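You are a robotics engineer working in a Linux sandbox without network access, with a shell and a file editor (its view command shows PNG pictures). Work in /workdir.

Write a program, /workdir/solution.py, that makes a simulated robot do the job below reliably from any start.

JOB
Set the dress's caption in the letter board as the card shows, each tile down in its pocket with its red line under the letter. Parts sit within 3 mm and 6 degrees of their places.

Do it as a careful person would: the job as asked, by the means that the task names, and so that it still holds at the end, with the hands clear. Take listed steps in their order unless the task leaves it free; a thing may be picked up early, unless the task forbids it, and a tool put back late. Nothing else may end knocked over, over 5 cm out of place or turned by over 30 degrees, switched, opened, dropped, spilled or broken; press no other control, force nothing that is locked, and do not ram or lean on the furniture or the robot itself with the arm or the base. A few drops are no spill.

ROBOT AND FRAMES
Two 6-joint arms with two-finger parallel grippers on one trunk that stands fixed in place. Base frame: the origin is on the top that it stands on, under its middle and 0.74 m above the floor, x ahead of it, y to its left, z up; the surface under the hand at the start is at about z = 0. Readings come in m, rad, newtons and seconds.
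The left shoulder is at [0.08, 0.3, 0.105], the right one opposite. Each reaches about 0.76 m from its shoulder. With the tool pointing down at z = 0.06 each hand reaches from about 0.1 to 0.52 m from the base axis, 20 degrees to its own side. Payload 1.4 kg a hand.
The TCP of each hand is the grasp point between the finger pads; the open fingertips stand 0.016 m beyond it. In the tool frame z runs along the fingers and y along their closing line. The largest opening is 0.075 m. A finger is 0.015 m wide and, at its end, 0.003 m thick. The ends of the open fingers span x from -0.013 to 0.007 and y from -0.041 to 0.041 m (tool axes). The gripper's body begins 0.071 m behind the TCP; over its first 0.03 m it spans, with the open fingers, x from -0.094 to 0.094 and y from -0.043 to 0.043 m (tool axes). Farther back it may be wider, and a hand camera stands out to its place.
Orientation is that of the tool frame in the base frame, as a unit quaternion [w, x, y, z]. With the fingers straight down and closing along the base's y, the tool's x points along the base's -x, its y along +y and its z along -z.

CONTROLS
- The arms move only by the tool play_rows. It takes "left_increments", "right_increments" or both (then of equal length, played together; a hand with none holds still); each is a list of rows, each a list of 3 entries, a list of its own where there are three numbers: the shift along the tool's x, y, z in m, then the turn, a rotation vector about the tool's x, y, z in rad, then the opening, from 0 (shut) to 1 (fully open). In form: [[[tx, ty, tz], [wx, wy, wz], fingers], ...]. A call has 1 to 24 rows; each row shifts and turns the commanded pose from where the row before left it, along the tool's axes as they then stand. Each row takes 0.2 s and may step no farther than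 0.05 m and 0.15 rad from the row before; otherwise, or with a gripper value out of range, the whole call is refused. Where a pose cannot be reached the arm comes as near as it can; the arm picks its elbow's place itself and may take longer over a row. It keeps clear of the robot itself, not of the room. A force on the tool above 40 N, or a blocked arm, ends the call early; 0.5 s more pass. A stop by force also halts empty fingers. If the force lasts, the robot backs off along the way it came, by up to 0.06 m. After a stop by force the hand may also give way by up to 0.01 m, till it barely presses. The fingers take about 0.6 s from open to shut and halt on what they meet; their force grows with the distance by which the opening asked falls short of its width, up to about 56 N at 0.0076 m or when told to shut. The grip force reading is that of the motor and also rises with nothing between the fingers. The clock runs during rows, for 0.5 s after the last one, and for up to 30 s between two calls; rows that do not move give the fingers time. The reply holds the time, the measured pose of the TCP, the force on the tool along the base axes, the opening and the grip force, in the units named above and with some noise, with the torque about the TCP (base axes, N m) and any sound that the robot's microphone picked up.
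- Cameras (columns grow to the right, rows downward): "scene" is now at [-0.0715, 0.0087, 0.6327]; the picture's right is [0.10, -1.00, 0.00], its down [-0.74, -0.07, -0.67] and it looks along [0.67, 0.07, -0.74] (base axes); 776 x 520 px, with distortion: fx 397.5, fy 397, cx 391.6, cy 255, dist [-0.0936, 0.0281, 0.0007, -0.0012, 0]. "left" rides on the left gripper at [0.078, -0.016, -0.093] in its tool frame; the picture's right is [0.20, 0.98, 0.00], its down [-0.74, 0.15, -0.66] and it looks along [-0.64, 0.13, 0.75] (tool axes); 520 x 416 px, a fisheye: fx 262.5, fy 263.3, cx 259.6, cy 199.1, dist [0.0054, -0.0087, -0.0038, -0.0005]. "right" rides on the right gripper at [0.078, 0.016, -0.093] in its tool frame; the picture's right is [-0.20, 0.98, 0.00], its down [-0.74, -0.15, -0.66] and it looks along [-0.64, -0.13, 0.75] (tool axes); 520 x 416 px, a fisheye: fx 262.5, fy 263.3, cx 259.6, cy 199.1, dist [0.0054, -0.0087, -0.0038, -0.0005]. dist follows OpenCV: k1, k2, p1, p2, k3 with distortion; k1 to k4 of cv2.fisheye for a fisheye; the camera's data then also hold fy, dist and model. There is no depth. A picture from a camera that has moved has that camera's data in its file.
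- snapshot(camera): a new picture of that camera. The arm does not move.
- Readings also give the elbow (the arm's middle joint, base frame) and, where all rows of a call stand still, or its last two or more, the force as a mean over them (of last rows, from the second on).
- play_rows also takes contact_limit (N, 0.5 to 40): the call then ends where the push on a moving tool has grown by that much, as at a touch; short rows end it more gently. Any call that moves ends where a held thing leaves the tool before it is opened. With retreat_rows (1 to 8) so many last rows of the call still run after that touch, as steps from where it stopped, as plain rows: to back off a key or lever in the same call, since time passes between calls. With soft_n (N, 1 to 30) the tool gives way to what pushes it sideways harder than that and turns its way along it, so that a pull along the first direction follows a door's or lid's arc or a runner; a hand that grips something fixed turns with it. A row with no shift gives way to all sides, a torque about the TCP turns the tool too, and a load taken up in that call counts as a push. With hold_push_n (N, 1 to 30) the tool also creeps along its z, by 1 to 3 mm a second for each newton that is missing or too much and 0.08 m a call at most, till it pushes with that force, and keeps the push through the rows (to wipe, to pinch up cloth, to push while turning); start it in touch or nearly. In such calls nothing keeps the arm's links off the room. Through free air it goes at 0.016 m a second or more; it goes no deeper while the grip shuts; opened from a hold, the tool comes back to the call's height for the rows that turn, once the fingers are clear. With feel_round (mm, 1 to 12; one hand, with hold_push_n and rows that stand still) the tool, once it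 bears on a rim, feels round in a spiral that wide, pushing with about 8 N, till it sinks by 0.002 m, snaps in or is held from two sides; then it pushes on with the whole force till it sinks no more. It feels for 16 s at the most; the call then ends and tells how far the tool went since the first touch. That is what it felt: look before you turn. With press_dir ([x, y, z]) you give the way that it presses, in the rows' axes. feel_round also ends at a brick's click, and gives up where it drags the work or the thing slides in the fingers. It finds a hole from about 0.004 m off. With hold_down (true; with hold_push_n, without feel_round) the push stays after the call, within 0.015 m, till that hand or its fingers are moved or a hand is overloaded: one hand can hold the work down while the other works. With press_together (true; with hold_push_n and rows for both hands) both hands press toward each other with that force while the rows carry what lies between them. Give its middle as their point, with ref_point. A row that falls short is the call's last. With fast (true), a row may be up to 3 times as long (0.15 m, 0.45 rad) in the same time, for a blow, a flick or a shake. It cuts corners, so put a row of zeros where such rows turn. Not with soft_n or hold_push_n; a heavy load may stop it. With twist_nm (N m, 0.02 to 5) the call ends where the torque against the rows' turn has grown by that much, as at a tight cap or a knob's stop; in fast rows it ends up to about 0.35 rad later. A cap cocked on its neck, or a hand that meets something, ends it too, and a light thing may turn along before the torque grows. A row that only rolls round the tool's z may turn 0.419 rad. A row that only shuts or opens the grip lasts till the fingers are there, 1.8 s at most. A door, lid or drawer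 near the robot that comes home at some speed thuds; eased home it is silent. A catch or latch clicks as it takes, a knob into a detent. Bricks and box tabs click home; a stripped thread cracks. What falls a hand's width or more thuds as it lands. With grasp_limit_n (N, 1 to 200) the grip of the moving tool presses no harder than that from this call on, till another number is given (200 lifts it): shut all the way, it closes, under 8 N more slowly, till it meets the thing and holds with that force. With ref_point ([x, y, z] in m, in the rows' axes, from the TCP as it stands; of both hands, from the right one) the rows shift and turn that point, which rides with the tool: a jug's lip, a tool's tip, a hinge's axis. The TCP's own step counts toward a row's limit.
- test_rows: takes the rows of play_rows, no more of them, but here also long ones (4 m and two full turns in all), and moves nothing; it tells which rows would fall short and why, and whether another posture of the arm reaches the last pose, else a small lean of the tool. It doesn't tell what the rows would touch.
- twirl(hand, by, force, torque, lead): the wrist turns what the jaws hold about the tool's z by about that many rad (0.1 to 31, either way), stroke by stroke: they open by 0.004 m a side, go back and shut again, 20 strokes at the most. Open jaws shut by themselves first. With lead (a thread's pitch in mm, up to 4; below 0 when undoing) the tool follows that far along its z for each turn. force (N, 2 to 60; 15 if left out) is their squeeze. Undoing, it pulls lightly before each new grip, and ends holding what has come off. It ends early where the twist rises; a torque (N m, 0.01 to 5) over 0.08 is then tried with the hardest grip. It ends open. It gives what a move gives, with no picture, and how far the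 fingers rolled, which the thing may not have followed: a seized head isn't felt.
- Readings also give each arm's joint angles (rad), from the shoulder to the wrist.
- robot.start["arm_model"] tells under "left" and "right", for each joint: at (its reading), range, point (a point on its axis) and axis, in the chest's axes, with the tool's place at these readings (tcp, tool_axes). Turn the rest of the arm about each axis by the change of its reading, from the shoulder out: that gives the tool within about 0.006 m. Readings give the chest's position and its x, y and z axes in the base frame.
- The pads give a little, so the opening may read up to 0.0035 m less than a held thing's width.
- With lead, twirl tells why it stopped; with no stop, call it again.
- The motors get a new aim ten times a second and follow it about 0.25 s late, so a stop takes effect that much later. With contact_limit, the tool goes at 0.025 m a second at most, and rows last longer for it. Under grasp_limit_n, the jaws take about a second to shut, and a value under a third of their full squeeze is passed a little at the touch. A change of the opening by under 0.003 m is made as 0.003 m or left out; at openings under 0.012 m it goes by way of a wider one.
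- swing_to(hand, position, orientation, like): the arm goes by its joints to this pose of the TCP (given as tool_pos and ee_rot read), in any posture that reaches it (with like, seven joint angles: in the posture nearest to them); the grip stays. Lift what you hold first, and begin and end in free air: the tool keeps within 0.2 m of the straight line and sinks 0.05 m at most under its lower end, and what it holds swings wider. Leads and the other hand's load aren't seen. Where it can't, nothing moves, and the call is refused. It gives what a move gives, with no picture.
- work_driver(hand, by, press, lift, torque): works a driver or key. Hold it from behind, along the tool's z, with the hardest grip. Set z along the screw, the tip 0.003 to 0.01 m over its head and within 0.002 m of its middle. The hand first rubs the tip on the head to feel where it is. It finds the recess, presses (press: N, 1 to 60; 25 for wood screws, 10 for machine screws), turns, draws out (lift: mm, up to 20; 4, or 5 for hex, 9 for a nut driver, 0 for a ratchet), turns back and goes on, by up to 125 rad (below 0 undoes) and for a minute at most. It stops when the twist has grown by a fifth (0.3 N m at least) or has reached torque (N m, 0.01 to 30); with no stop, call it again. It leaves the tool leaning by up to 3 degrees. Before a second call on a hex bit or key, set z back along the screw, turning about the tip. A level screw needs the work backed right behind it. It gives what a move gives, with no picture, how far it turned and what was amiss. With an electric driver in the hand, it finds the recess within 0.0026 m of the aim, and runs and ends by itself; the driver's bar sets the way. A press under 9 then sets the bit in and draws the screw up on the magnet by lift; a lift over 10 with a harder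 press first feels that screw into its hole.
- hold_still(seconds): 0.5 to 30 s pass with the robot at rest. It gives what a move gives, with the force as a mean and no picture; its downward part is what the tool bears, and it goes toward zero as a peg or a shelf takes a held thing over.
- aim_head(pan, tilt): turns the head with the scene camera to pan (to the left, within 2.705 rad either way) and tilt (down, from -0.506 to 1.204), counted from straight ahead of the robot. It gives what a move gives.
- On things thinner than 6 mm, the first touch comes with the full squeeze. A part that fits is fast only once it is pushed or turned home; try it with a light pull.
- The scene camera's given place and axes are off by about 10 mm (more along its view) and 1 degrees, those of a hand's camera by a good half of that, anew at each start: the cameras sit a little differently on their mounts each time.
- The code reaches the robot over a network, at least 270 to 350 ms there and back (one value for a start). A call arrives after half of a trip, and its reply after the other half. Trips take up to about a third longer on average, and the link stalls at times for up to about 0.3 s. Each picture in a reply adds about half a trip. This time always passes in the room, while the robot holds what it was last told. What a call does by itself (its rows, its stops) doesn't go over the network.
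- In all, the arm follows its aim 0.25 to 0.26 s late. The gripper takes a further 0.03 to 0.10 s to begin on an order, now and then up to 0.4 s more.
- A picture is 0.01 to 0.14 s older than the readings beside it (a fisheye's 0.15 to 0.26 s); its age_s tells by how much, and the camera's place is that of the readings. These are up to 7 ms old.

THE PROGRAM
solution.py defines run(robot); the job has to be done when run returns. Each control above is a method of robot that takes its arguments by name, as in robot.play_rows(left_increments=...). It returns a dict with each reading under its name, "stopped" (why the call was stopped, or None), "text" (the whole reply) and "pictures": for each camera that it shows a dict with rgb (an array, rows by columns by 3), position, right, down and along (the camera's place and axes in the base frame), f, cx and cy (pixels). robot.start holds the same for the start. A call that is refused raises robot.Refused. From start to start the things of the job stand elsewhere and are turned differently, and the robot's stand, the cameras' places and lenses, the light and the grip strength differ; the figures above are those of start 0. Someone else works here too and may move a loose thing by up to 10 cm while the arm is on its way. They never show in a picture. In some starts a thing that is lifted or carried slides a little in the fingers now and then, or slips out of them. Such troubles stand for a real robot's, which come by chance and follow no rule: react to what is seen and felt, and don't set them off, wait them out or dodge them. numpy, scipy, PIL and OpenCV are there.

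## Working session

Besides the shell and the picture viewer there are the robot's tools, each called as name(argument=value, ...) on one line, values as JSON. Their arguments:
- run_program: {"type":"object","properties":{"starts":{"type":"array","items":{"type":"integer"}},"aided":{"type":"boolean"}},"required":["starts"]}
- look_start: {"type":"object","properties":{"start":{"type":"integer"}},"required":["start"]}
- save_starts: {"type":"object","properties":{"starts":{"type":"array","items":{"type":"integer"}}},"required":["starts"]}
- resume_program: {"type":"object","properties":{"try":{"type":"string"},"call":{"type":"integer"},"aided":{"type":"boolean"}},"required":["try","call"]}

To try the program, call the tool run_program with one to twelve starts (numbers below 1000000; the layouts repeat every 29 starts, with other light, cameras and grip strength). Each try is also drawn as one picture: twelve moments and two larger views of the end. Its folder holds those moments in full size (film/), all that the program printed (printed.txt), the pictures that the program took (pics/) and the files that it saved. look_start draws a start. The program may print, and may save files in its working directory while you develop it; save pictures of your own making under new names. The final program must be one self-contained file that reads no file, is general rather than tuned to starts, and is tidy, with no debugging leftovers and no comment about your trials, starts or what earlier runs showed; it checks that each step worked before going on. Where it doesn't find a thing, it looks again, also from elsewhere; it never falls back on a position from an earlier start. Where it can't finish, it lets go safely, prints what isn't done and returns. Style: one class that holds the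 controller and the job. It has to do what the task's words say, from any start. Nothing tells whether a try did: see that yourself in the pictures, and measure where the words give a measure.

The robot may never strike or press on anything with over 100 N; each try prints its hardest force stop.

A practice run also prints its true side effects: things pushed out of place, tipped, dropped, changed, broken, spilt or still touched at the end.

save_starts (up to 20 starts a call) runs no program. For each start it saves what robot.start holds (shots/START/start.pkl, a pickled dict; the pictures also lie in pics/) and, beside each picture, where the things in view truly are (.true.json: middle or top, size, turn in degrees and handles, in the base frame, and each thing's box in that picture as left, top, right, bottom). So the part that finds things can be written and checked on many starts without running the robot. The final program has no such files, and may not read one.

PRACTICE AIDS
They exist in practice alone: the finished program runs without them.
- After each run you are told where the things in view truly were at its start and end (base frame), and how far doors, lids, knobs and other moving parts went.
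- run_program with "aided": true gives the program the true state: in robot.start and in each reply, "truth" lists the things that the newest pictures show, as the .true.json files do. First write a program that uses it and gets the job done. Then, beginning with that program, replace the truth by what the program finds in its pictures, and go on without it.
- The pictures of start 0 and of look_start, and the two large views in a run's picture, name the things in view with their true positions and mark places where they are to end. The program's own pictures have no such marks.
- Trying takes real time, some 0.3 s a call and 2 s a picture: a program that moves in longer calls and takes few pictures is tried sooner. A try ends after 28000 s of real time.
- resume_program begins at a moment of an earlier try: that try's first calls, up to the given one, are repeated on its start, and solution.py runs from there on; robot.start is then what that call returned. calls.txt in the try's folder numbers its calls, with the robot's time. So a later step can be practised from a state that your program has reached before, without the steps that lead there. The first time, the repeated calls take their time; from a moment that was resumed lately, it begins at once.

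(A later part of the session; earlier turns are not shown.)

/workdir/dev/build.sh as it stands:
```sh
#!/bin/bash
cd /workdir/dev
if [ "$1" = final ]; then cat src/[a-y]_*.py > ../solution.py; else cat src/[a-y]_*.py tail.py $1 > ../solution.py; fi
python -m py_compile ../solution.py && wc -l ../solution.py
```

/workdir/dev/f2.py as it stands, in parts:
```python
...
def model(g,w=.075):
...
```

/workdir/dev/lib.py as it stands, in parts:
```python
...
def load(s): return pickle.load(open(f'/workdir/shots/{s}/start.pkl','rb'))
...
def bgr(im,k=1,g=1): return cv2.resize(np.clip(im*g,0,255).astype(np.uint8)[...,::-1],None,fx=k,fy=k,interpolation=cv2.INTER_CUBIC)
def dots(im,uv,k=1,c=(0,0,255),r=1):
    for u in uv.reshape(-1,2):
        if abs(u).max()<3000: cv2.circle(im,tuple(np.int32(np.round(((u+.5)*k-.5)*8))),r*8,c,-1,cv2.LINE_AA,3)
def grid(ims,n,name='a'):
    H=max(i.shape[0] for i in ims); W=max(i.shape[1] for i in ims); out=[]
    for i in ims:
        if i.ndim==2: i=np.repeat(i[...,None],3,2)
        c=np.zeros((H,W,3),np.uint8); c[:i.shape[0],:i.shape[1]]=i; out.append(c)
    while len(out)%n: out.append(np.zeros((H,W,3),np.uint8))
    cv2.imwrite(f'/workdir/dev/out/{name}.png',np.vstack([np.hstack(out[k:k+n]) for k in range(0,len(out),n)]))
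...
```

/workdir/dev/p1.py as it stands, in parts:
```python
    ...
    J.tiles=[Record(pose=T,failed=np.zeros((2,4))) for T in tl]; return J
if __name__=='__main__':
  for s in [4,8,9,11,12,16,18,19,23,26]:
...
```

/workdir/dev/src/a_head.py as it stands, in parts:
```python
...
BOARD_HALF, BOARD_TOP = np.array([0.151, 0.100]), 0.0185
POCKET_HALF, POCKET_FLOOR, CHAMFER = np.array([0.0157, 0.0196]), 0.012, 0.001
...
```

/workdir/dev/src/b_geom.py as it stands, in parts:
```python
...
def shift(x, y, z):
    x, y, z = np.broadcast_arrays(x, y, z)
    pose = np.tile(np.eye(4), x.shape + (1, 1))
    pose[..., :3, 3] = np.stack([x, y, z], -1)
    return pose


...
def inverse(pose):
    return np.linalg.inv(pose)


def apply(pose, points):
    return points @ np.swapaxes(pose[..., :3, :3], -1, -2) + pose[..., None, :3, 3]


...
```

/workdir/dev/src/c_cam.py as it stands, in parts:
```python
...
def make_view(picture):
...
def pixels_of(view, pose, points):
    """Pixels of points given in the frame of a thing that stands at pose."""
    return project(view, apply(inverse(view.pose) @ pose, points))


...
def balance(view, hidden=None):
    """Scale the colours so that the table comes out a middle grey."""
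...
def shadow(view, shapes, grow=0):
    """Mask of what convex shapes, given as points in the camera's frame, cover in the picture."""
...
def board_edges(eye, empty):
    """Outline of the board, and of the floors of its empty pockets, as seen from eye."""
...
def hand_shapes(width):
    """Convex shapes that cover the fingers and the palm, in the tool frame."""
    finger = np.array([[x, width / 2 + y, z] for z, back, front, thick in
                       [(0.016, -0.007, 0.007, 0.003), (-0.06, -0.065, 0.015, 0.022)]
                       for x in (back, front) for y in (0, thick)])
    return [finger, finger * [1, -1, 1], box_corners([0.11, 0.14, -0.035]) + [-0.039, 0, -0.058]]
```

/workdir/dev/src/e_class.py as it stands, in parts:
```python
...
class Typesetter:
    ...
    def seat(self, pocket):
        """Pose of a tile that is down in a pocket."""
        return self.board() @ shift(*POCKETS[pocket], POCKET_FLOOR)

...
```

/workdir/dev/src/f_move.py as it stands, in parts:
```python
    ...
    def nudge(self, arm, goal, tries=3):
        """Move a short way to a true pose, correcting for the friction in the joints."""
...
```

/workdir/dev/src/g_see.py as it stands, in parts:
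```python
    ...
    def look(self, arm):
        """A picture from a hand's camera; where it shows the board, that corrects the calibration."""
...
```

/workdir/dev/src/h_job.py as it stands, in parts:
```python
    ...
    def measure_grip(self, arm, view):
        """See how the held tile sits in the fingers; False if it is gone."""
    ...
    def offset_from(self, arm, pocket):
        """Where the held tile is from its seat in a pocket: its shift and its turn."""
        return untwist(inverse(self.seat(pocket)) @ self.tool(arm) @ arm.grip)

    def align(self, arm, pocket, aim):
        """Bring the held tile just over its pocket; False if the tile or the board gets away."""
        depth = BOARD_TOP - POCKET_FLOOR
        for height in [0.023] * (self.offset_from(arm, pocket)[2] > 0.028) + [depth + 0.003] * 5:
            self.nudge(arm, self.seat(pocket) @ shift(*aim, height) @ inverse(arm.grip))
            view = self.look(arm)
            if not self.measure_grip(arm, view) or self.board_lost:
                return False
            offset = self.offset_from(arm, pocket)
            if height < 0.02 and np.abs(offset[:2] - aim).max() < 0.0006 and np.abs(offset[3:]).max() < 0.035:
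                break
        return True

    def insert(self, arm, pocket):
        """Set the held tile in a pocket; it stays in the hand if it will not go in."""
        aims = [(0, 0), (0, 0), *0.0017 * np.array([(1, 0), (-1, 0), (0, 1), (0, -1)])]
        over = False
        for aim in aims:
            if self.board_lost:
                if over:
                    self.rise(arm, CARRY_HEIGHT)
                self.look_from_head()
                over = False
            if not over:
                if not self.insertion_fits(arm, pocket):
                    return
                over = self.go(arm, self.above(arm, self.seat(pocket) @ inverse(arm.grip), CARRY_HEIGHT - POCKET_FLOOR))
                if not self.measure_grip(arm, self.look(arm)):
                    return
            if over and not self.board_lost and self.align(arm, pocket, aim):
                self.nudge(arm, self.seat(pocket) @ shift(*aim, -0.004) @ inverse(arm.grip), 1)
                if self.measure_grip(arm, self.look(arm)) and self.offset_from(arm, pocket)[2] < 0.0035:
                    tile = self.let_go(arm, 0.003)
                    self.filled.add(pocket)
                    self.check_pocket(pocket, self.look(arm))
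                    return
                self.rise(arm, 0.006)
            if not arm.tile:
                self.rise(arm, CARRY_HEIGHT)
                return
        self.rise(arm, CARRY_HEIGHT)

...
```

run_program(starts=[1])

```text
start 1: the program crashed; ended at 204 s after 89 calls; force stops 0; side effects: cb tile01 is still touched; picture: runs/011_start1/film.png
truly, at the start (base frame, m): letter board middle [0.426, 0.054, 0.01], turned -91.0 degrees; letter tile middle [0.316, 0.28, 0.01], turned -175.0 degrees; letter tile middle [0.266, -0.041, 0.01], turned 126.0 degrees; letter tile middle [0.335, -0.145, 0.01], turned 89.0 degrees; letter tile middle [0.214, 0.181, 0.01], turned -108.0 degrees; letter tile middle [0.519, -0.172, 0.01], turned 103.0 degrees; letter tile middle [0.361, 0.384, 0.01], turned -24.0 degrees; letter tile middle [0.212, 0.059, 0.01], turned 16.0 degrees; letter tile middle [0.458, 0.411, 0.01], turned -131.0 degrees; letter tile middle [0.534, 0.244, 0.01], turned -169.0 degrees; letter tile middle [0.566, 0.032, 0.01], turned -32.0 degrees; letter tile middle [0.179, -0.37, 0.01], turned 167.0 degrees; letter tile middle [0.519, -0.237, 0.01], turned -69.0 degrees; letter tile middle [0.572, -0.077, 0.01], turned -92.0 degrees; letter tile middle [0.508, 0.305, 0.01], turned -61.0 degrees; letter tile middle [0.322, -0.29, 0.01], turned -115.0 degrees
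truly, at the end (base frame, m): letter board middle [0.426, 0.054, 0.01], turned -91.0 degrees; letter tile middle [0.469, 0.006, 0.069], turned -91.0 degrees; letter tile middle [0.335, -0.145, 0.01], turned 89.0 degrees; letter tile middle [0.214, 0.181, 0.01], turned -108.0 degrees; letter tile middle [0.519, -0.172, 0.01], turned 103.0 degrees; letter tile middle [0.361, 0.384, 0.01], turned -24.0 degrees; letter tile middle [0.212, 0.059, 0.01], turned 16.0 degrees; letter tile middle [0.458, 0.411, 0.01], turned -131.0 degrees; letter tile middle [0.534, 0.244, 0.01], turned -169.0 degrees; letter tile middle [0.606, 0.456, 0.01], turned -176.0 degrees; letter tile middle [0.566, 0.032, 0.01], turned -32.0 degrees; letter tile middle [0.179, -0.37, 0.01], turned 167.0 degrees; letter tile middle [0.519, -0.237, 0.01], turned -69.0 degrees; letter tile middle [0.572, -0.077, 0.01], turned -92.0 degrees; letter tile middle [0.508, 0.305, 0.01], turned -61.0 degrees; letter tile middle [0.322, -0.29, 0.01], turned -115.0 degrees
filled 0 calls 89 cpu 10 {'head': 1, 'survey': 1, 'pick': 1}
Traceback (most recent call last):
  File "solution.py", line 1353, in run
    try: J.run()
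         ~~~~~^^
  File "solution.py", line 1284, in run
    self.set_caption()
    ~~~~~~~~~~~~~~~~^^
  File "solution.py", line 1276, in set_caption
    self.insert(plan.arm, plan.pocket)
    ~~~~~~~~~~~^^^^^^^^^^^^^^^^^^^^^^^
  File "solution.py", line 1320, in new
    r=old(s,*a,**k)
  File "solution.py", line 1213, in insert
    if over and not self.board_lost and self.align(arm, pocket, aim):
                                        ~~~~~~~~~~^^^^^^^^^^^^^^^^^^
  File "solution.py", line 1187, in align
    for height in [0.023] * (self.offset_from(arm, pocket)[2] > 0.028) + [depth + 0.003] * 5:
                  ~~~~~~~~^~~~~~~~~~~~~~~~~~~~~~~~~~~~~~~~~~~~~~~~~~~~
TypeError: can't multiply sequence by non-int of type 'numpy.bool'
```

```bash
cd /workdir/dev; cat ../runs/011_start1/trace.txt | cut -c1-170; python - <<'E'
s=open('src/h_job.py').read()
a=s.index("        depth = BOARD_TOP - POCKET_FLOOR\n"); b=s.index("    def insert(")
s=s[:a]+'''        if self.offset_from(arm, pocket)[2] > 0.025:
            self.nudge(arm, self.seat(pocket) @ shift(*aim, 0.022) @ inverse(arm.grip), 2)
        for _ in range(5):
            self.nudge(arm, self.seat(pocket) @ shift(*aim, BOARD_TOP - POCKET_FLOOR + 0.003) @ inverse(arm.grip))
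            if not self.measure_grip(arm, self.look(arm)) or self.board_lost:
                return False
            offset = self.offset_from(arm, pocket)
            if np.abs(offset[:2] - aim).max() < 0.0006 and np.abs(offset[3:]).max() < 0.035:
                break
        return True

'''+s[b:]
open('src/h_job.py','w').write(s)
E
./build.sh
```

```text
   4 HEAD board [431.5  43.6 -91.4] 17
   7   look l board False  None 
   9   look l board True  0.91 478 [-5.6 -6.2  2.8 -1.3 -2.4  2.3]
  11   look l board True  0.81 328 [-0.6  1.8  0.5  0.5  0.4 -0.2]
  13   look l board True  0.88 433 [ 1.2 -0.4  0.8 -0.2  0.2 -0.1]
  15   look l board True  0.89 497 [ 0.2  0.8  4.0 -0.3 -0.8  0.2]
  17   look l board True  0.93 543 [-0.9  2.1  0.7 -0.3 -0.4  0.2]
  17 CAL left [-0.4  0.8 -0.5  0.0  1.9  2.2] [ 0.3 -1.6  1.0] [-0.6 -0.0  0.4 -3.0 -9.7  0.8] tiles 11
  20   look r board False  None 
  25   look r board True  0.79 399 [ 0.7 -5.1  3.1  0.1  0.6  2.0]
  28   look r board True  0.95 483 [-2.5 -0.6  3.5  0.7 -0.7  0.6]
  30   look r board True  0.92 397 [-0.0  0.4 -2.7 -0.1 -0.0 -0.5]
  32   look r board True  0.90 469 [-2.2  0.8 -1.0  0.3  0.2 -0.2]
  34   look r board True  0.92 413 [-0.1  0.0 -1.0  0.0  0.3 -0.0]
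  34 CAL right [-0.7 -0.4  0.9  0.4 -0.0  1.1] [ 1.2  1.2 -0.8] [-0.5  0.1 -0.4  3.3 -6.0  0.1] tiles 12
  36   look r board False  None 
  38   look r board False  None 
  40   look r board False  None 
  42   look r board False  None 
  44   look r board False  None 
  47   look r board False  None 
  49   look r board False  None 
  51   look r board False  None 
  54   look r board False  None 
  56   look r board False  None 
  59   look r board False  None 
  61   look r board False  None 
  63   look r board False  None 
  65   look r board False  None 
  67   look r board True  0.79 114 [ 0.4  1.5  0.6  0.5 -0.6  0.2]
  71   look l board False  None 
  73   look l board False  None 
  73 SURVEY 17 of 17 V:0.99 R:0.98 S:0.99 V:0.99 6:0.99 5:0.97 E:0.99 D:0.98 E:0.98 L:0.98 2:0.97 E:0.99 £:0.98 5:0.98 T:0.99 U:0.97 S:0.91
  73 PICK E [267.8 -41.3  -1.3] left q1 tilt15 inc0 w30 -> 4 cost 0.4
  77   look l board True  0.79 63 [ 1.9 -2.0  1.2 -0.2 -0.5 -0.3]
  79    nudge 2 [-1.2  0.1 -3.2] lead [-1.8 -1.6  1.2]
  80   look l board True  0.78 52 [ 1.2 -0.6  1.4 -0.0 -0.0 -0.1]
  82    nudge 2 [-0.7 -0.4 -0.6] lead [-1.0 -0.8 -1.3]
  83   look l board True  0.84 54 [ 0.5 -0.2  0.3 -0.1  0.1  0.1]
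  86   look l board True  0.79 54 [ 0.3  2.5  1.0 -0.3 -0.2  0.1]
  86    grip True [-0.3  3.2 -5.3 -5.4 -0.8 -0.7] 0.65 30
  86  picked True 0.0296 [-0.3  3.0 -4.6 -5.4 -0.8 -0.7]
  89   look l board True  0.91 295 [-2.6 -0.4 -1.7 -0.5  0.2  0.3]
  89    grip True [ 0.5 -7.0 10.2  9.5  0.0  0.3] 0.67 33
  89    offset [ 5.3 -5.1 47.4  9.7 -0.3 -0.2]
1356 ../solution.py
```

run_program(starts=[1])

```text
start 1: the program ran to its end; ended at 17007 s after 14057 calls; force stops 9, the hardest at 60 N; side effects: none; picture: runs/012_start1/film.png
truly, at the start (base frame, m): letter board middle [0.426, 0.054, 0.01], turned -91.0 degrees; letter tile middle [0.316, 0.28, 0.01], turned -175.0 degrees; letter tile middle [0.266, -0.041, 0.01], turned 126.0 degrees; letter tile middle [0.335, -0.145, 0.01], turned 89.0 degrees; letter tile middle [0.214, 0.181, 0.01], turned -108.0 degrees; letter tile middle [0.519, -0.172, 0.01], turned 103.0 degrees; letter tile middle [0.361, 0.384, 0.01], turned -24.0 degrees; letter tile middle [0.212, 0.059, 0.01], turned 16.0 degrees; letter tile middle [0.458, 0.411, 0.01], turned -131.0 degrees; letter tile middle [0.534, 0.244, 0.01], turned -169.0 degrees; letter tile middle [0.566, 0.032, 0.01], turned -32.0 degrees; letter tile middle [0.179, -0.37, 0.01], turned 167.0 degrees; letter tile middle [0.519, -0.237, 0.01], turned -69.0 degrees; letter tile middle [0.572, -0.077, 0.01], turned -92.0 degrees; letter tile middle [0.508, 0.305, 0.01], turned -61.0 degrees; letter tile middle [0.322, -0.29, 0.01], turned -115.0 degrees
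truly, at the end (base frame, m): letter board middle [0.251, -0.291, 0.01], turned -91.0 degrees; letter tile middle [0.302, -0.165, 0.022], turned -91.0 degrees; letter tile middle [0.301, -0.333, 0.022], turned -91.0 degrees; letter tile middle [0.33, -0.234, 0.038], turned -46.0 degrees; letter tile middle [0.301, -0.291, 0.022], turned -91.0 degrees; letter tile middle [0.302, -0.207, 0.022], turned -91.0 degrees; letter tile middle [0.302, -0.37, 0.028], turned -105.0 degrees; letter tile middle [0.243, -0.165, 0.022], turned -91.0 degrees; letter tile middle [0.243, -0.207, 0.022], turned -91.0 degrees; letter tile middle [0.241, -0.249, 0.022], turned -91.0 degrees; letter tile middle [0.241, -0.291, 0.022], turned -91.0 degrees; letter tile middle [0.241, -0.333, 0.022], turned -91.0 degrees; letter tile middle [0.187, -0.161, 0.026], turned -4.0 degrees; letter tile middle [0.61, -0.352, 0.01], turned -42.0 degrees; letter tile middle [0.398, 0.207, 0.01], turned -49.0 degrees; letter tile middle [0.184, -0.324, 0.028], turned -37.0 degrees
Not done: no tile is set in row 3, place 2.
Not done: no tile is set in row 3, place 3.
filled 15 calls 14057 cpu 389 {'head': 6, 'survey': 3, 'pick': 25, 'in': 15, 'down': 10, 'nopick': 49, 'lose': 89, 'stop': 29, 'nogo': 6118, 'notin': 5}
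```

```bash
cd /workdir/dev; T=../runs/012_start1/trace.txt; wc -l $T; sed -n 45,85p $T | cut -c1-130; grep -n -m12 -E "STOPPED|TRAVEL|TEXT|LOST" $T | cut -c1-200
```

```text
19979 ../runs/012_start1/trace.txt
  98    nudge 2 [-0.7  0.1 -1.4] lead [1.6 0.3 0.2]
  99   look l board True  0.77 49 [ 0.2  0.8  0.6 -0.5 -0.2 -0.0]
 101    nudge 2 [ 0.9 -1.4  0.4] lead [0.4 0.6 0.7]
 102   look l board True  0.75 49 [ 0.1 -0.2  1.7  0.1 -0.1 -0.0]
 105   look l board True  0.76 53 [-0.1  0.5 -0.0  0.1 -0.1 -0.1]
 105    grip True [-0.0  4.9 -7.2 -5.7 -1.1 -0.4] 0.67 32
 105  picked True 0.0296 [-0.0  5.0 -6.0 -5.8 -1.1 -0.4]
 107   look l board True  0.91 297 [-0.6 -1.1  0.4 -0.2 -0.2 -0.0]
 107    grip True [  0.5 -10.6  14.1  11.9   0.4   0.6] 0.67 33
 107    offset [  2.9 -11.4  47.4  11.9   0.5   0.3]
 109    nudge 2 [-13.2  10.3  -5.0] lead [-1.9 -0.5  3.4]
 111 TEXT left hand out of reach, approached as far as the arm can: row 1 (row 1: joint 4 at its end (1 is at the shoulder); short
 112    nudge 3 [-6.4  3.7  3.5] lead [ -8.6   5.4 -18.5]
 113   look l board True  0.86 255 [ 0.6  0.1 -0.8 -0.1  0.2 -0.1]
 113    grip True [-0.1  2.4 -5.0 -2.8  0.7  0.0] 0.62 29
 113    offset [-3.8 -3.5  8.8 -1.6 -0.4  0.4]
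 116    nudge 3 [ 0.3 -0.9 -5.4] lead [-1.5  1.7 -8.6]
 117   look l board True  0.86 240 [ 0.8  0.5  0.3 -0.0 -0.0  0.1]
 117    grip True [-0.1  0.5 -0.2  0.4 -0.0  0.0] 0.85 41
 117    offset [0.0 0.3 3.6 0.0 0.3 0.1]
 118    nudge 1 [-0.3  0.2  4.6] lead [ -1.2   1.3 -13.3]
 119   look l board True  0.86 238 [-0.2 -0.5 -1.2 -0.2  0.0  0.1]
 119    grip True [-0.2  1.2  0.3  2.2 -0.0  0.0] 0.75 36
 119    offset [-0.2  1.5  2.3  2.3  0.2  0.0]
 122   look l board True  0.89 325 [-1.4 -1.0 -0.6  0.0 -0.0 -0.1]
 122   CHECK 4 1.00 46 [-0.7 -0.8 -0.9  0.6 -0.2 -0.1]
 122 INSERT 4 True
 122 PICK V [216.1 180.8  -1.3] left q0 tilt15 inc0 w38 -> 3 cost 0.2
 124   look l board True  0.75 248 [ 0.7  3.3 -1.3  0.0  0.1 -0.5]
 126    nudge 2 [-0.2  0.2 -0.7] lead [-1.2  1.3  2.5]
 127   look l board True  0.65 176 [-0.7  1.9 -2.1  0.1 -0.2 -0.3]
 129    nudge 2 [ 0.4 -0.0 -1.4] lead [-2.7  2.4  3.9]
 130   look l board True  0.60 114 [ 1.0  2.1 -1.4 -0.1 -0.3 -0.3]
 133   look l board True  0.74 278 [-1.1  1.2 -1.2 -0.1  0.0 -0.0]
 133    grip True [-2.6  0.1  2.4  2.0  0.5 -0.1] 0.64 35
 133  picked True 0.0374 [-1.1  0.1  3.6  2.0 -0.1 -0.1]
 135   look l board True  0.64 195 [-2.8 -0.4 -2.2 -0.2  0.1 -0.0]
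 135    grip True [-0.2 -0.1 -0.0 -0.1  0.5  0.1] 0.73 40
 135    offset [ 2.2 -1.3 43.4  1.5 -0.8 -0.4]
 137    nudge 2 [-0.2  0.5 -0.8] lead [ 0.3  1.4 -5.0]
 140    nudge 3 [-0.5 -0.5 -1.6] lead [-0.9  1.6 -5.5]
3:   9   look l board False LOST 0.90 477 [-6.2 -5.5  3.2 -1.4 -2.5  2.4]
7:  19   look l board False LOST 0.88 500 [ 0.5 -0.8  3.5 -0.2 -1.4  0.0]
56: 111 TEXT left hand out of reach, approached as far as the arm can: row 1 (row 1: joint 4 at its end (1 is at the shoulder); short by 0.007 m and 0.035 rad)
111: 163   look l board False LOST 0.43 91 [ 3.3 -0.0 -1.0 -0.4  0.5 -0.2]
113: 166   look l board False LOST 0.35 63 [ 3.1  0.8 -1.9 -0.7  0.2 -0.4]
315: 372   look l board False LOST 0.62 167 [ 0.3 -1.4 -0.8  0.1  1.0  0.1]
733: 808 TEXT right hand out of reach, approached as far as the arm can: row 1 (row 1: joint 4 at its end (1 is at the shoulder); short by 0.005 m and 0.017 rad)
755: 827 TEXT right hand out of reach, approached as far as the arm can: row 2 (row 2: joint 4 at its end (1 is at the shoulder); short by 0.005 m and 0.035 rad)
756: 828 TEXT right hand out of reach, approached as far as the arm can: row 2 (row 2: joint 4 at its end (1 is at the shoulder); short by 0.005 m and 0.035 rad)
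761: 830 TEXT right hand out of reach, approached as far as the arm can: row 2 (row 2: joint 4 at its end (1 is at the shoulder); short by 0.004 m and 0.035 rad)
762: 831 TEXT right hand out of reach, approached as far as the arm can: row 1 (row 1: joint 4 at its end (1 is at the shoulder); short by 0.005 m and 0.017 rad)
763: 832 TEXT right hand out of reach, approached as far as the arm can: row 1 (row 1: joint 4 at its end (1 is at the shoulder); short by 0.006 m and 0.017 rad)
```

```bash
cd /workdir/dev; T=../runs/012_start1/trace.txt; grep -E "HEAD|STOPPED|INSERT|CHECK|PICK|PUT|LOSE|TRAVEL|SURVEY" $T | cut -c1-110 | awk '{k=$2$3; if(k==p){n++; if(n<2)print}else{n=0;print}; p=k}' | head -90
```

```text
   4 HEAD board [431.5  43.6 -91.4] 17
  12 HEAD board [432.0  43.1 -91.4] 17
  90 SURVEY 17 of 17 V:0.98 6:0.98 5:0.97 E:0.99 D:0.96 E:0.98 L:0.97 2:0.97 S:0.99 V:0.99 E:0.99 £:0.97 5:0.9
  90 PICK E [267.4 -39.7  -1.3] left q1 tilt15 inc0 w30 -> 4 cost 0.4
 122   CHECK 4 1.00 46 [-0.7 -0.8 -0.9  0.6 -0.2 -0.1]
 122 INSERT 4 True
 122 PICK V [216.1 180.8  -1.3] left q0 tilt15 inc0 w38 -> 3 cost 0.2
 158   CHECK 3 1.00 54 [-0.9  0.3  0.1  0.8  1.4  0.3]
 158 INSERT 3 True
 158 PICK T [359.2 386.1  -1.1] left q0 tilt25 inc0 w38 -> 5 cost 0.5
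 218   CHECK 5 0.38 19 [ 0.7 -1.3  0.3 -1.1 -2.5  1.5]
 218 INSERT 5 True
 218 PICK L [ 334.3 -147.1   -1.6] right q0 tilt0 inc0 w38 -> [265.0 -85.0] cost 1.3
 240 PUT DOWN
 240 PICK L [264.9 -85.1  -1.6] left q0 tilt10 inc0 w38 -> 2 cost 0.1
 271   CHECK 2 1.00 54 [-1.5  0.8  0.1  0.8  1.3  0.6]
 271 INSERT 2 True
 271 PICK S [567.2  29.4  -1.1] left q0 tilt30 inc0 w38 -> 11 cost 0.7
 313   CHECK 11 0.94 51 [-1.9 -0.7  0.6  0.3  0.6  0.9]
 313 INSERT 11 True
 313 PICK S [606.2 458.6  -1.3] left q2 tilt30 inc0 w38 -> [445.0 275.0] cost 1.7
 334 PUT DOWN
 334 PICK S [442.4 274.4  -0.3] left q1 tilt5 inc0 w30 -> 10 cost 0.3
 370   CHECK 10 1.00 54 [ 0.2 -0.4 -0.5  0.1 -0.0  0.5]
 370 INSERT 10 True
 370 PICK U [509.9 305.3  -2.2] left q0 tilt5 inc0 w38 -> 18 cost 0.1
 375 HEAD board [427.4  53.4 -90.9] 17
 375 PICK U [509.0 309.2  -2.1] left q1 tilt5 inc0 w30 -> 18 cost 0.3
 413   CHECK 18 1.00 54 [ 0.1 -0.7 -0.4  0.3  0.1  0.6]
 413 INSERT 18 True
 413 PICK V [315.2 280.8  -2.5] left q2 tilt-5 inc0 w38 -> 0 cost 0.1
 453   CHECK 0 0.98 53 [ 1.2  0.7  0.6  0.6 -0.9 -0.6]
 453 INSERT 0 True
 453 PICK E [ 517.2 -173.6   -3.3] right q2 tilt0 inc0 w38 -> [265.0 -25.0] cost 1.4
 475 PUT DOWN
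 475 PICK E [264.5 -22.9  -0.9] left q2 tilt-5 inc0 w38 -> 1 cost 0.1
 500   CHECK 1 0.96 52 [ 1.8  0.8  0.8  0.4 -1.1 -0.4]
 500 INSERT 1 True
 500 PICK 2 [ 316.3 -293.4   -0.8] right q2 tilt0 inc0 w38 -> 19 cost 0.1
 544   CHECK 19 1.00 54 [ 1.0  0.1  0.9  0.8 -1.1 -0.5]
 544 INSERT 19 True
 544 PICK 6 [229.6 123.8  -1.2] right q2 tilt5 inc0 w38 -> 20 cost 0.1
 590   CHECK 20 1.00 54 [ 2.1 -0.1  0.9  0.7 -0.8 -1.0]
 590 INSERT 20 True
 590 PICK D [210.2  59.6  -0.7] left q0 tilt-5 inc0 w38 -> 7 cost 0.1
 634   CHECK 7 1.00 54 [-2.3  0.5  0.9  1.3  1.6  0.6]
 634 INSERT 7 True
 634 PICK R [457.5 411.4   0.5] left q2 tilt0 inc0 w38 -> 8 cost 0.2
 665   CHECK 8 0.93 50 [ 0.8  0.6  1.0 -0.0 -0.5  0.2]
 665 INSERT 8 True
 665 PICK E [532.8 246.4  -3.1] left q2 tilt40 inc0 w49 -> [445.0 275.0] cost 2.4
 667 LOSE E [515.4 249.1  -0.3]
 684 PUT DOWN
 684 PICK E [440.6 267.2  -1.0] left q0 tilt-5 inc0 w38 -> 9 cost 0.1
 718   CHECK 9 1.00 54 [-1.8  1.1  0.9  0.6  0.9  0.2]
 718 INSERT 9 True
 718 PICK £ [ 170.9 -370.5   -1.6] right q3 tilt-25 inc0 w30 -> 14 cost 1.0
 768   CHECK 14 0.80 35 [-0.2  0.5  1.9 -1.9 -0.3  0.2]
 768 INSERT 14 True
 768 PICK 5 [573.9 -79.3  -1.0] right q1 tilt30 inc0 w30 -> 15 cost 0.9
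 848 STOPPED stopped in row 4 (right hand): the force on the tool passed its limit at 43 N (the reading
 848 TRAVEL FAILED right [ 220.0 -400.0  120.0] [-107.4  112.7   94.5  -64.1  -27.0   -6.9]
 852 HEAD board [ 500.7 -162.9  -54.8] 17
 853 TRAVEL FAILED right [ 395.2 -134.9   69.2] [ 10.0 -12.6  33.1   3.1   5.8   1.1]
 854 INSERT 15 False
 855 TRAVEL FAILED right [ 352.8 -209.5   64.0] [ 2.3 -6.1 30.3  0.3  4.7  1.5]
 857 TRAVEL FAILED right [ 350.8 -207.7   64.0] [ 7.8 -4.2 29.4  2.6  6.2  0.1]
 866 LOSE 5 [ 359.9 -206.3    0.0]
 866 PUT DOWN
 866 PICK £ [ 346.3 -131.5    6.7] right q1 tilt5 inc0 w30 -> 15 cost 1.6
 867 TRAVEL FAILED right [ 342.2 -135.4   78.7] [ 4.0 -7.4 32.1  1.4  6.6  1.6]
 867 PICK £ [ 346.3 -131.5    6.7] right q1 tilt5 inc0 w30 -> 15 cost 2.9
 868 TRAVEL FAILED right [ 342.2 -135.4   78.7] [ 2.4 -8.6 35.8  1.5  6.4  1.5]
 868 PICK £ [ 346.3 -131.5    6.7] left q1 tilt-25 inc0 w30 -> [ 295.0 -145.0] cost 2.9
 876 PICK 5 [ 335.2 -239.1    1.3] right q2 tilt-5 inc0 w38 -> 15 cost 0.4
 879 TRAVEL FAILED right [ 335.6 -238.5   73.3] [-0.9 -5.8 23.1  0.4  5.9  1.9]
 879 PICK 5 [ 335.2 -239.1    1.3] right q1 tilt0 inc0 w30 -> [ 355.0 -235.0] cost 1.4
 880 TRAVEL FAILED right [ 335.2 -239.1   72.7] [-7.1  0.1 25.3  6.4 -0.2  1.3]
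 880 PICK 5 [ 335.2 -239.1    1.3] right q2 tilt-5 inc0 w38 -> 15 cost 1.7
 881 TRAVEL FAILED right [ 335.6 -238.5   73.3] [-1.2 -7.0 22.2  0.1  5.9  1.9]
 881 PICK 5 [ 335.2 -239.1    1.3] right q3 tilt-25 inc0 w30 -> [ 355.0 -235.0] cost 1.7
 882 TRAVEL FAILED right [ 332.5 -237.0   74.2] [-3.6 -0.3 25.3 -6.4  0.0 -1.0]
 882 PICK 5 [ 335.2 -239.1    1.3] right q1 tilt0 inc0 w30 -> [ 355.0 -235.0] cost 2.7
 884 TRAVEL FAILED right [ 335.2 -239.1   72.7] [-5.7 -0.4 24.5  6.0 -0.4  1.1]
 884 PICK 5 [ 335.2 -239.1    1.3] right q2 tilt-5 inc0 w38 -> 15 cost 3.0
 885 STOPPED stopped in row 3 (right hand): the force on the tool passed its limit at 40 N (the reading
 885 TRAVEL FAILED right [ 335.6 -238.5   73.3] [ 2.4 -7.7 34.9  3.9  3.8 89.0]
 885 PICK 5 [ 335.2 -239.1    1.3] right q3 tilt-25 inc0 w30 -> [ 355.0 -235.0] cost 3.0
 888 LOSE R [ 427.3 -117.7    0.2]
 896 STOPPED stopped in row 2 (right hand): the force on the tool passed its limit at 42 N (the reading
```

```bash
cd /workdir/dev; cat > ov.py <<'E'
from lib import *
def pic(run,call,name):
    f=sorted(glob.glob(f'/workdir/runs/{run}/pics/*_{name}.png'),key=lambda f:abs(int(os.path.basename(f).split('_')[0])-call))[0]
    j=json.load(open(f[:-3]+'json')); j['rgb']=cv2.imread(f)[...,::-1]; return j
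def view_of(run,L):
    v=make_view(pic(run,L['call'],L['arm'])); v.pose=L['pose']
    v.hand=shadow(v,[apply(inverse(L['mount']),p) for p in hand_shapes(L['width'])],3); balance(v,v.hand); return v
if __name__=='__main__':
    run=sys.argv[1]; mode=sys.argv[2]; log=pickle.load(open(f'/workdir/runs/{run}/log.pkl','rb')); ims=[]
    for c in map(int,sys.argv[3:]):
        L=min(log,key=lambda l:abs(l['call']-c)); v=view_of(run,L); k=4 if mode=='z' else 1; im=bgr(v.image,k,.9)
        def draw(P,model,col): dots(im,pixels_of(v,P,model((inverse(P)@v.pose)[:3,3])[:,:3]),k,col,1 if k==1 else 2)
        if mode!='n':
            draw(L['board'],lambda e:board_edges(e,[p for p in range(21) if p not in L['filled']]),(0,255,255))
            if L['grip'] is not None: draw(L['tool']@L['grip'],tile_edges,(255,0,0))
            for P in L['tiles']: draw(P,tile_edges,(255,0,255))
        if mode=='z':
            cs=cv2.findContours(cv2.resize(v.hand,None,fx=k,fy=k),0,1)[0]; cv2.drawContours(im,cs,-1,(0,255,0)); im=im[400:900,820:1300]
        cv2.putText(im,str(L['call']),(2,14),0,.5,(0,0,255)); ims.append(im)
    grid(ims,3 if len(ims)!=4 else 2)
E
python ov.py 012_start1 z 102 105 107 113 117 133; ls ../runs/012_start1/pics | wc -l; du -sh ../runs
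```

```text
974
475M	../runs
```

View /workdir/dev/out/a.png

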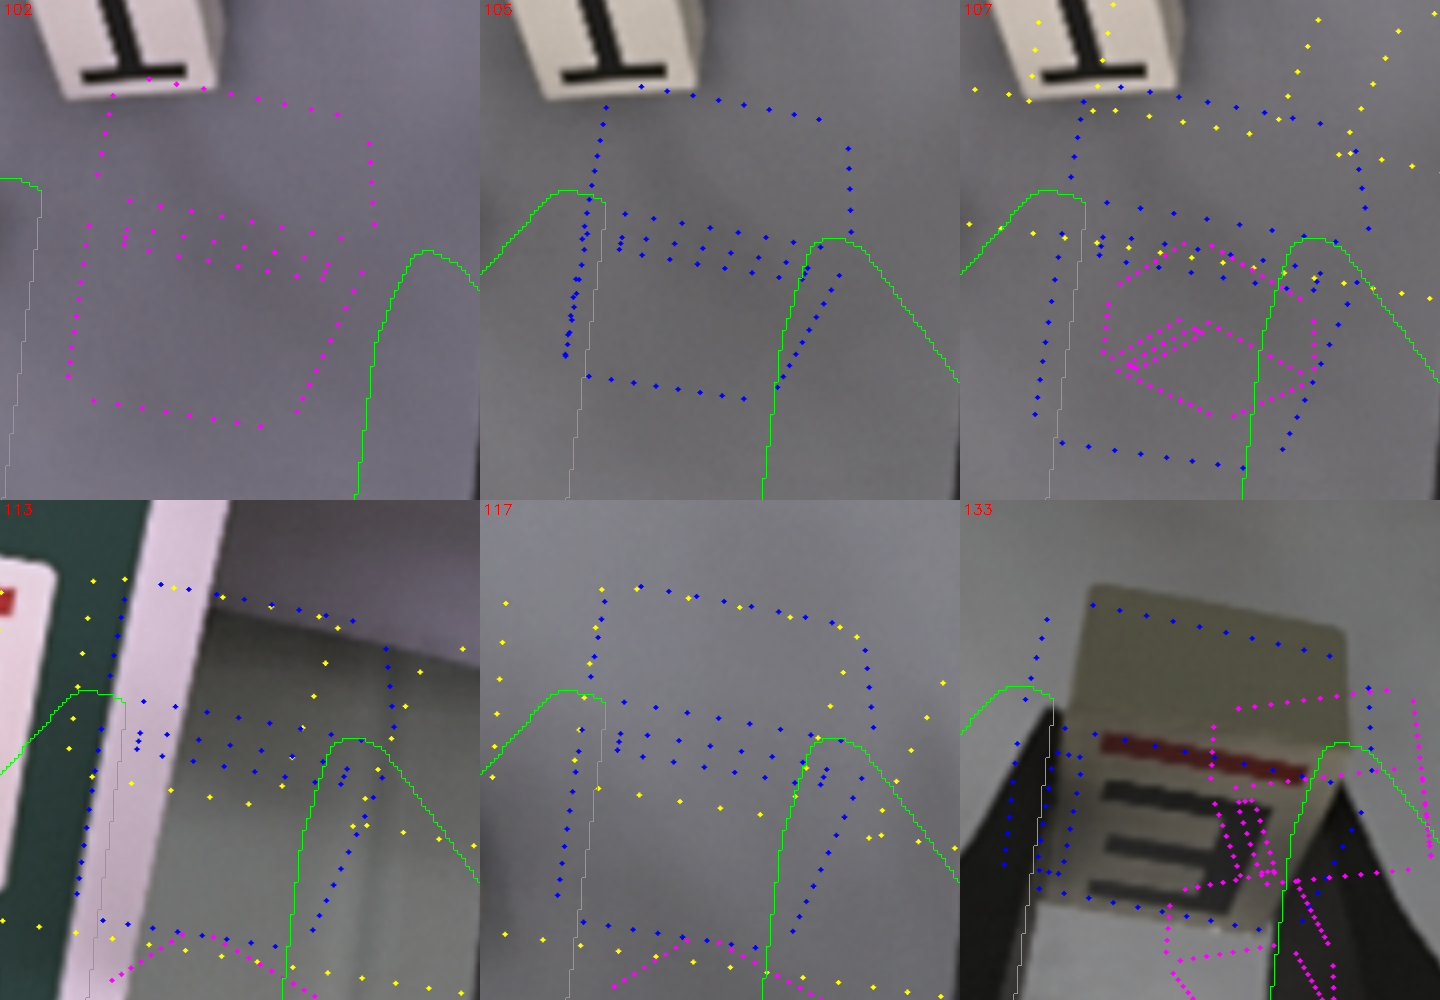

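```bash
cd /workdir/dev; python - <<'E'
s=open('ov.py').read()
a=s.index("def pic("); b=s.index("    v.hand=")
s=s[:a]+'''_IDX={}
def pic(run,L):
    if run not in _IDX: _IDX[run]=[(f,json.load(open(f))) for f in sorted(glob.glob(f'/workdir/runs/{run}/pics/*.json'),key=lambda f:int(os.path.basename(f).split('_')[0]))]
    f,j=min(_IDX[run],key=lambda x:np.abs(np.array(x[1]['position'])-L['told'][:3,3]).sum()+np.abs(np.array(x[1]['along'])-L['told'][:3,2]).sum()+1e-9*abs(int(os.path.basename(x[0]).split('_')[0])-L['call']))
    j=dict(j); j['rgb']=cv2.imread(f[:-4]+'png')[...,::-1]; return j
def view_of(run,L):
    v=make_view(pic(run,L)); v.pose=L['pose']
'''+s[b:]
open('ov.py','w').write(s)
E
T=../runs/012_start1/trace.txt; awk '$1>=776 && $1<=848' $T | grep -v -E "look|TEXT" | cut -c1-100 | head -60;  python ov.py 012_start1 z 102 105 107 113 117 133
```

```text
 776    nudge 2 [-0.5  0.8 -1.6] lead [ 1.2  0.7 -1.4]
 779    nudge 2 [-0.3 -0.1  0.3] lead [ 0.5  3.4 -0.1]
 783    grip True [ 0.1  0.3  0.4  0.2  0.0 -0.0] 0.72 33
 783  picked True 0.0296 [ 0.1  0.9  1.2  0.5  0.0 -0.0]
 785    grip True [ 0.1  0.0  0.5  1.1  0.0 -0.0] 0.72 33
 785    offset [ 1.1 -2.2 32.7  0.8 -0.3  0.2]
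 787    nudge 2 [0.2 0.0 0.3] lead [ 1.4 -0.8 -1.1]
 790    nudge 3 [ 0.6 -1.6 -0.9] lead [-0.6  1.5  1.1]
 791    grip True [ 0.1  0.7 -0.6 -0.5 -0.1  0.0] 0.72 33
 791    offset [ 2.0 -1.6  5.9 -1.0 -0.4 -0.1]
 794    nudge 3 [ 0.8 -1.2 -1.5] lead [0.6 2.4 4.3]
 795    grip True [ 0.1 -0.2  0.2  0.4 -0.0 -0.0] 0.74 34
 795    offset [ 1.0  0.3  8.4  0.4 -0.3 -0.2]
 798    nudge 3 [0.4 0.2 2.0] lead [0.9 2.7 0.5]
 799    grip True [-0.1 -0.3  0.6  1.1 -0.0 -0.0] 0.72 33
 799    offset [-0.1 -0.5 11.4  1.2  0.1 -0.0]
 800    nudge 1 [-1.4  0.7  7.0] lead [ 2.7  2.2 -6.3]
 801    grip True [-0.3  4.6  2.1 10.1  0.1  0.0] 0.70 32
 801    offset [-0.8  3.3  4.9 10.7  0.5  0.3]
 802    offset [-0.7  5.7  7.4 10.4  0.4 -0.1]
 805    nudge 3 [-2.8 -2.9  0.0] lead [ -2.5 -10.9  -9.9]
 806    grip True [-0.9 -5.0  0.8 -5.3  1.5  2.3] 0.48 22
 806    offset [-0.2 -9.0 10.2 -4.7  3.1  2.6]
 809    nudge 3 [-4.6 -2.3 -0.5] lead [ 12.8 -20.1 -10.1]
 810    grip True [ 0.0 -0.1  0.1 -0.0  0.0  0.0] 0.85 39
 810    offset [ 0.2 -6.5  9.5 -0.6  0.8 -0.0]
 813    nudge 3 [-2.1 -3.0 -0.7] lead [ 18.7 -28.9 -13.9]
 814    grip True [-0.0 -0.1  0.1  0.2  0.0 -0.0] 0.85 40
 814    offset [ 0.7 -3.4  9.6  0.2  0.6  0.3]
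 817    nudge 3 [-2.0 -3.2  0.3] lead [ 19.7 -38.2 -19.5]
 818    grip True [-0.1 -0.2  0.2  0.1  0.1 -0.0] 0.85 40
 818    offset [ 0.8 -3.2 10.3  0.4  1.1  0.1]
 821    nudge 3 [-1.6 -3.2  0.2] lead [ 19.1 -48.5 -24.8]
 822    grip True [ 0.1 -0.5  0.9  1.2  0.0 -0.1] 0.91 41
 822    offset [ 0.7 -2.8 11.0  1.7  1.2  0.0]
 823    nudge 1 [-2.1 -0.7 11.3] lead [ 18.9 -52.1 -37.1]
 824    grip True [ 0.1  1.6 -1.1  2.0 -0.1  0.1] 0.84 41
 824    offset [-0.1 -0.2  6.7  3.4  1.1  0.4]
 825    offset [ 1.3 -0.4  4.6  3.2  1.0  0.4]
 828    nudge 3 [-0.1 -3.0 -4.6] lead [ -1.5 -81.5 -22.6]
 829    grip True [ 0.1  0.2 -1.1 -1.2 -0.1  0.1] 0.85 41
 829    offset [ 0.1  0.3  5.3  0.7  3.2 -0.0]
 832    nudge 3 [ -0.6 -13.8  -6.1] lead [-11.5 -68.0  -8.8]
 833    grip True [ 0.1 -0.6  0.7  1.9 -0.1  0.0] 0.98 47
 833    offset [12.3 -0.3  3.9  2.7  0.9 -0.6]
 836    nudge 3 [ -1.4 -14.0  -6.0] lead [-24.8 -65.9   0.6]
 837    grip True [-0.1 -0.3  0.3  0.3  0.0  0.0] 0.98 47
 837    offset [13.3 -0.2  3.7  2.6  1.5 -0.4]
 840    nudge 3 [ -1.9 -14.6  -5.7] lead [-39.5 -61.6  12.5]
 841    grip True [-0.1 -0.2  0.2 -0.0  0.1  0.0] 1.00 48
 841    offset [13.8 -0.4  4.0  2.4  1.6 -0.1]
 844    nudge 3 [ -7.6 -27.1  -6.6] lead [-47.4 -43.6  26.2]
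 845    grip True [ 0.0  1.0  0.1  1.9 -0.0  0.1] 0.90 43
 848 STOPPED stopped in row 4 (right hand): the force on the tool passed its limit at 43 N (the read
 848 TRAVEL FAILED right [ 220.0 -400.0  120.0] [-107.4  112.7   94.5  -64.1  -27.0   -6.9]
```

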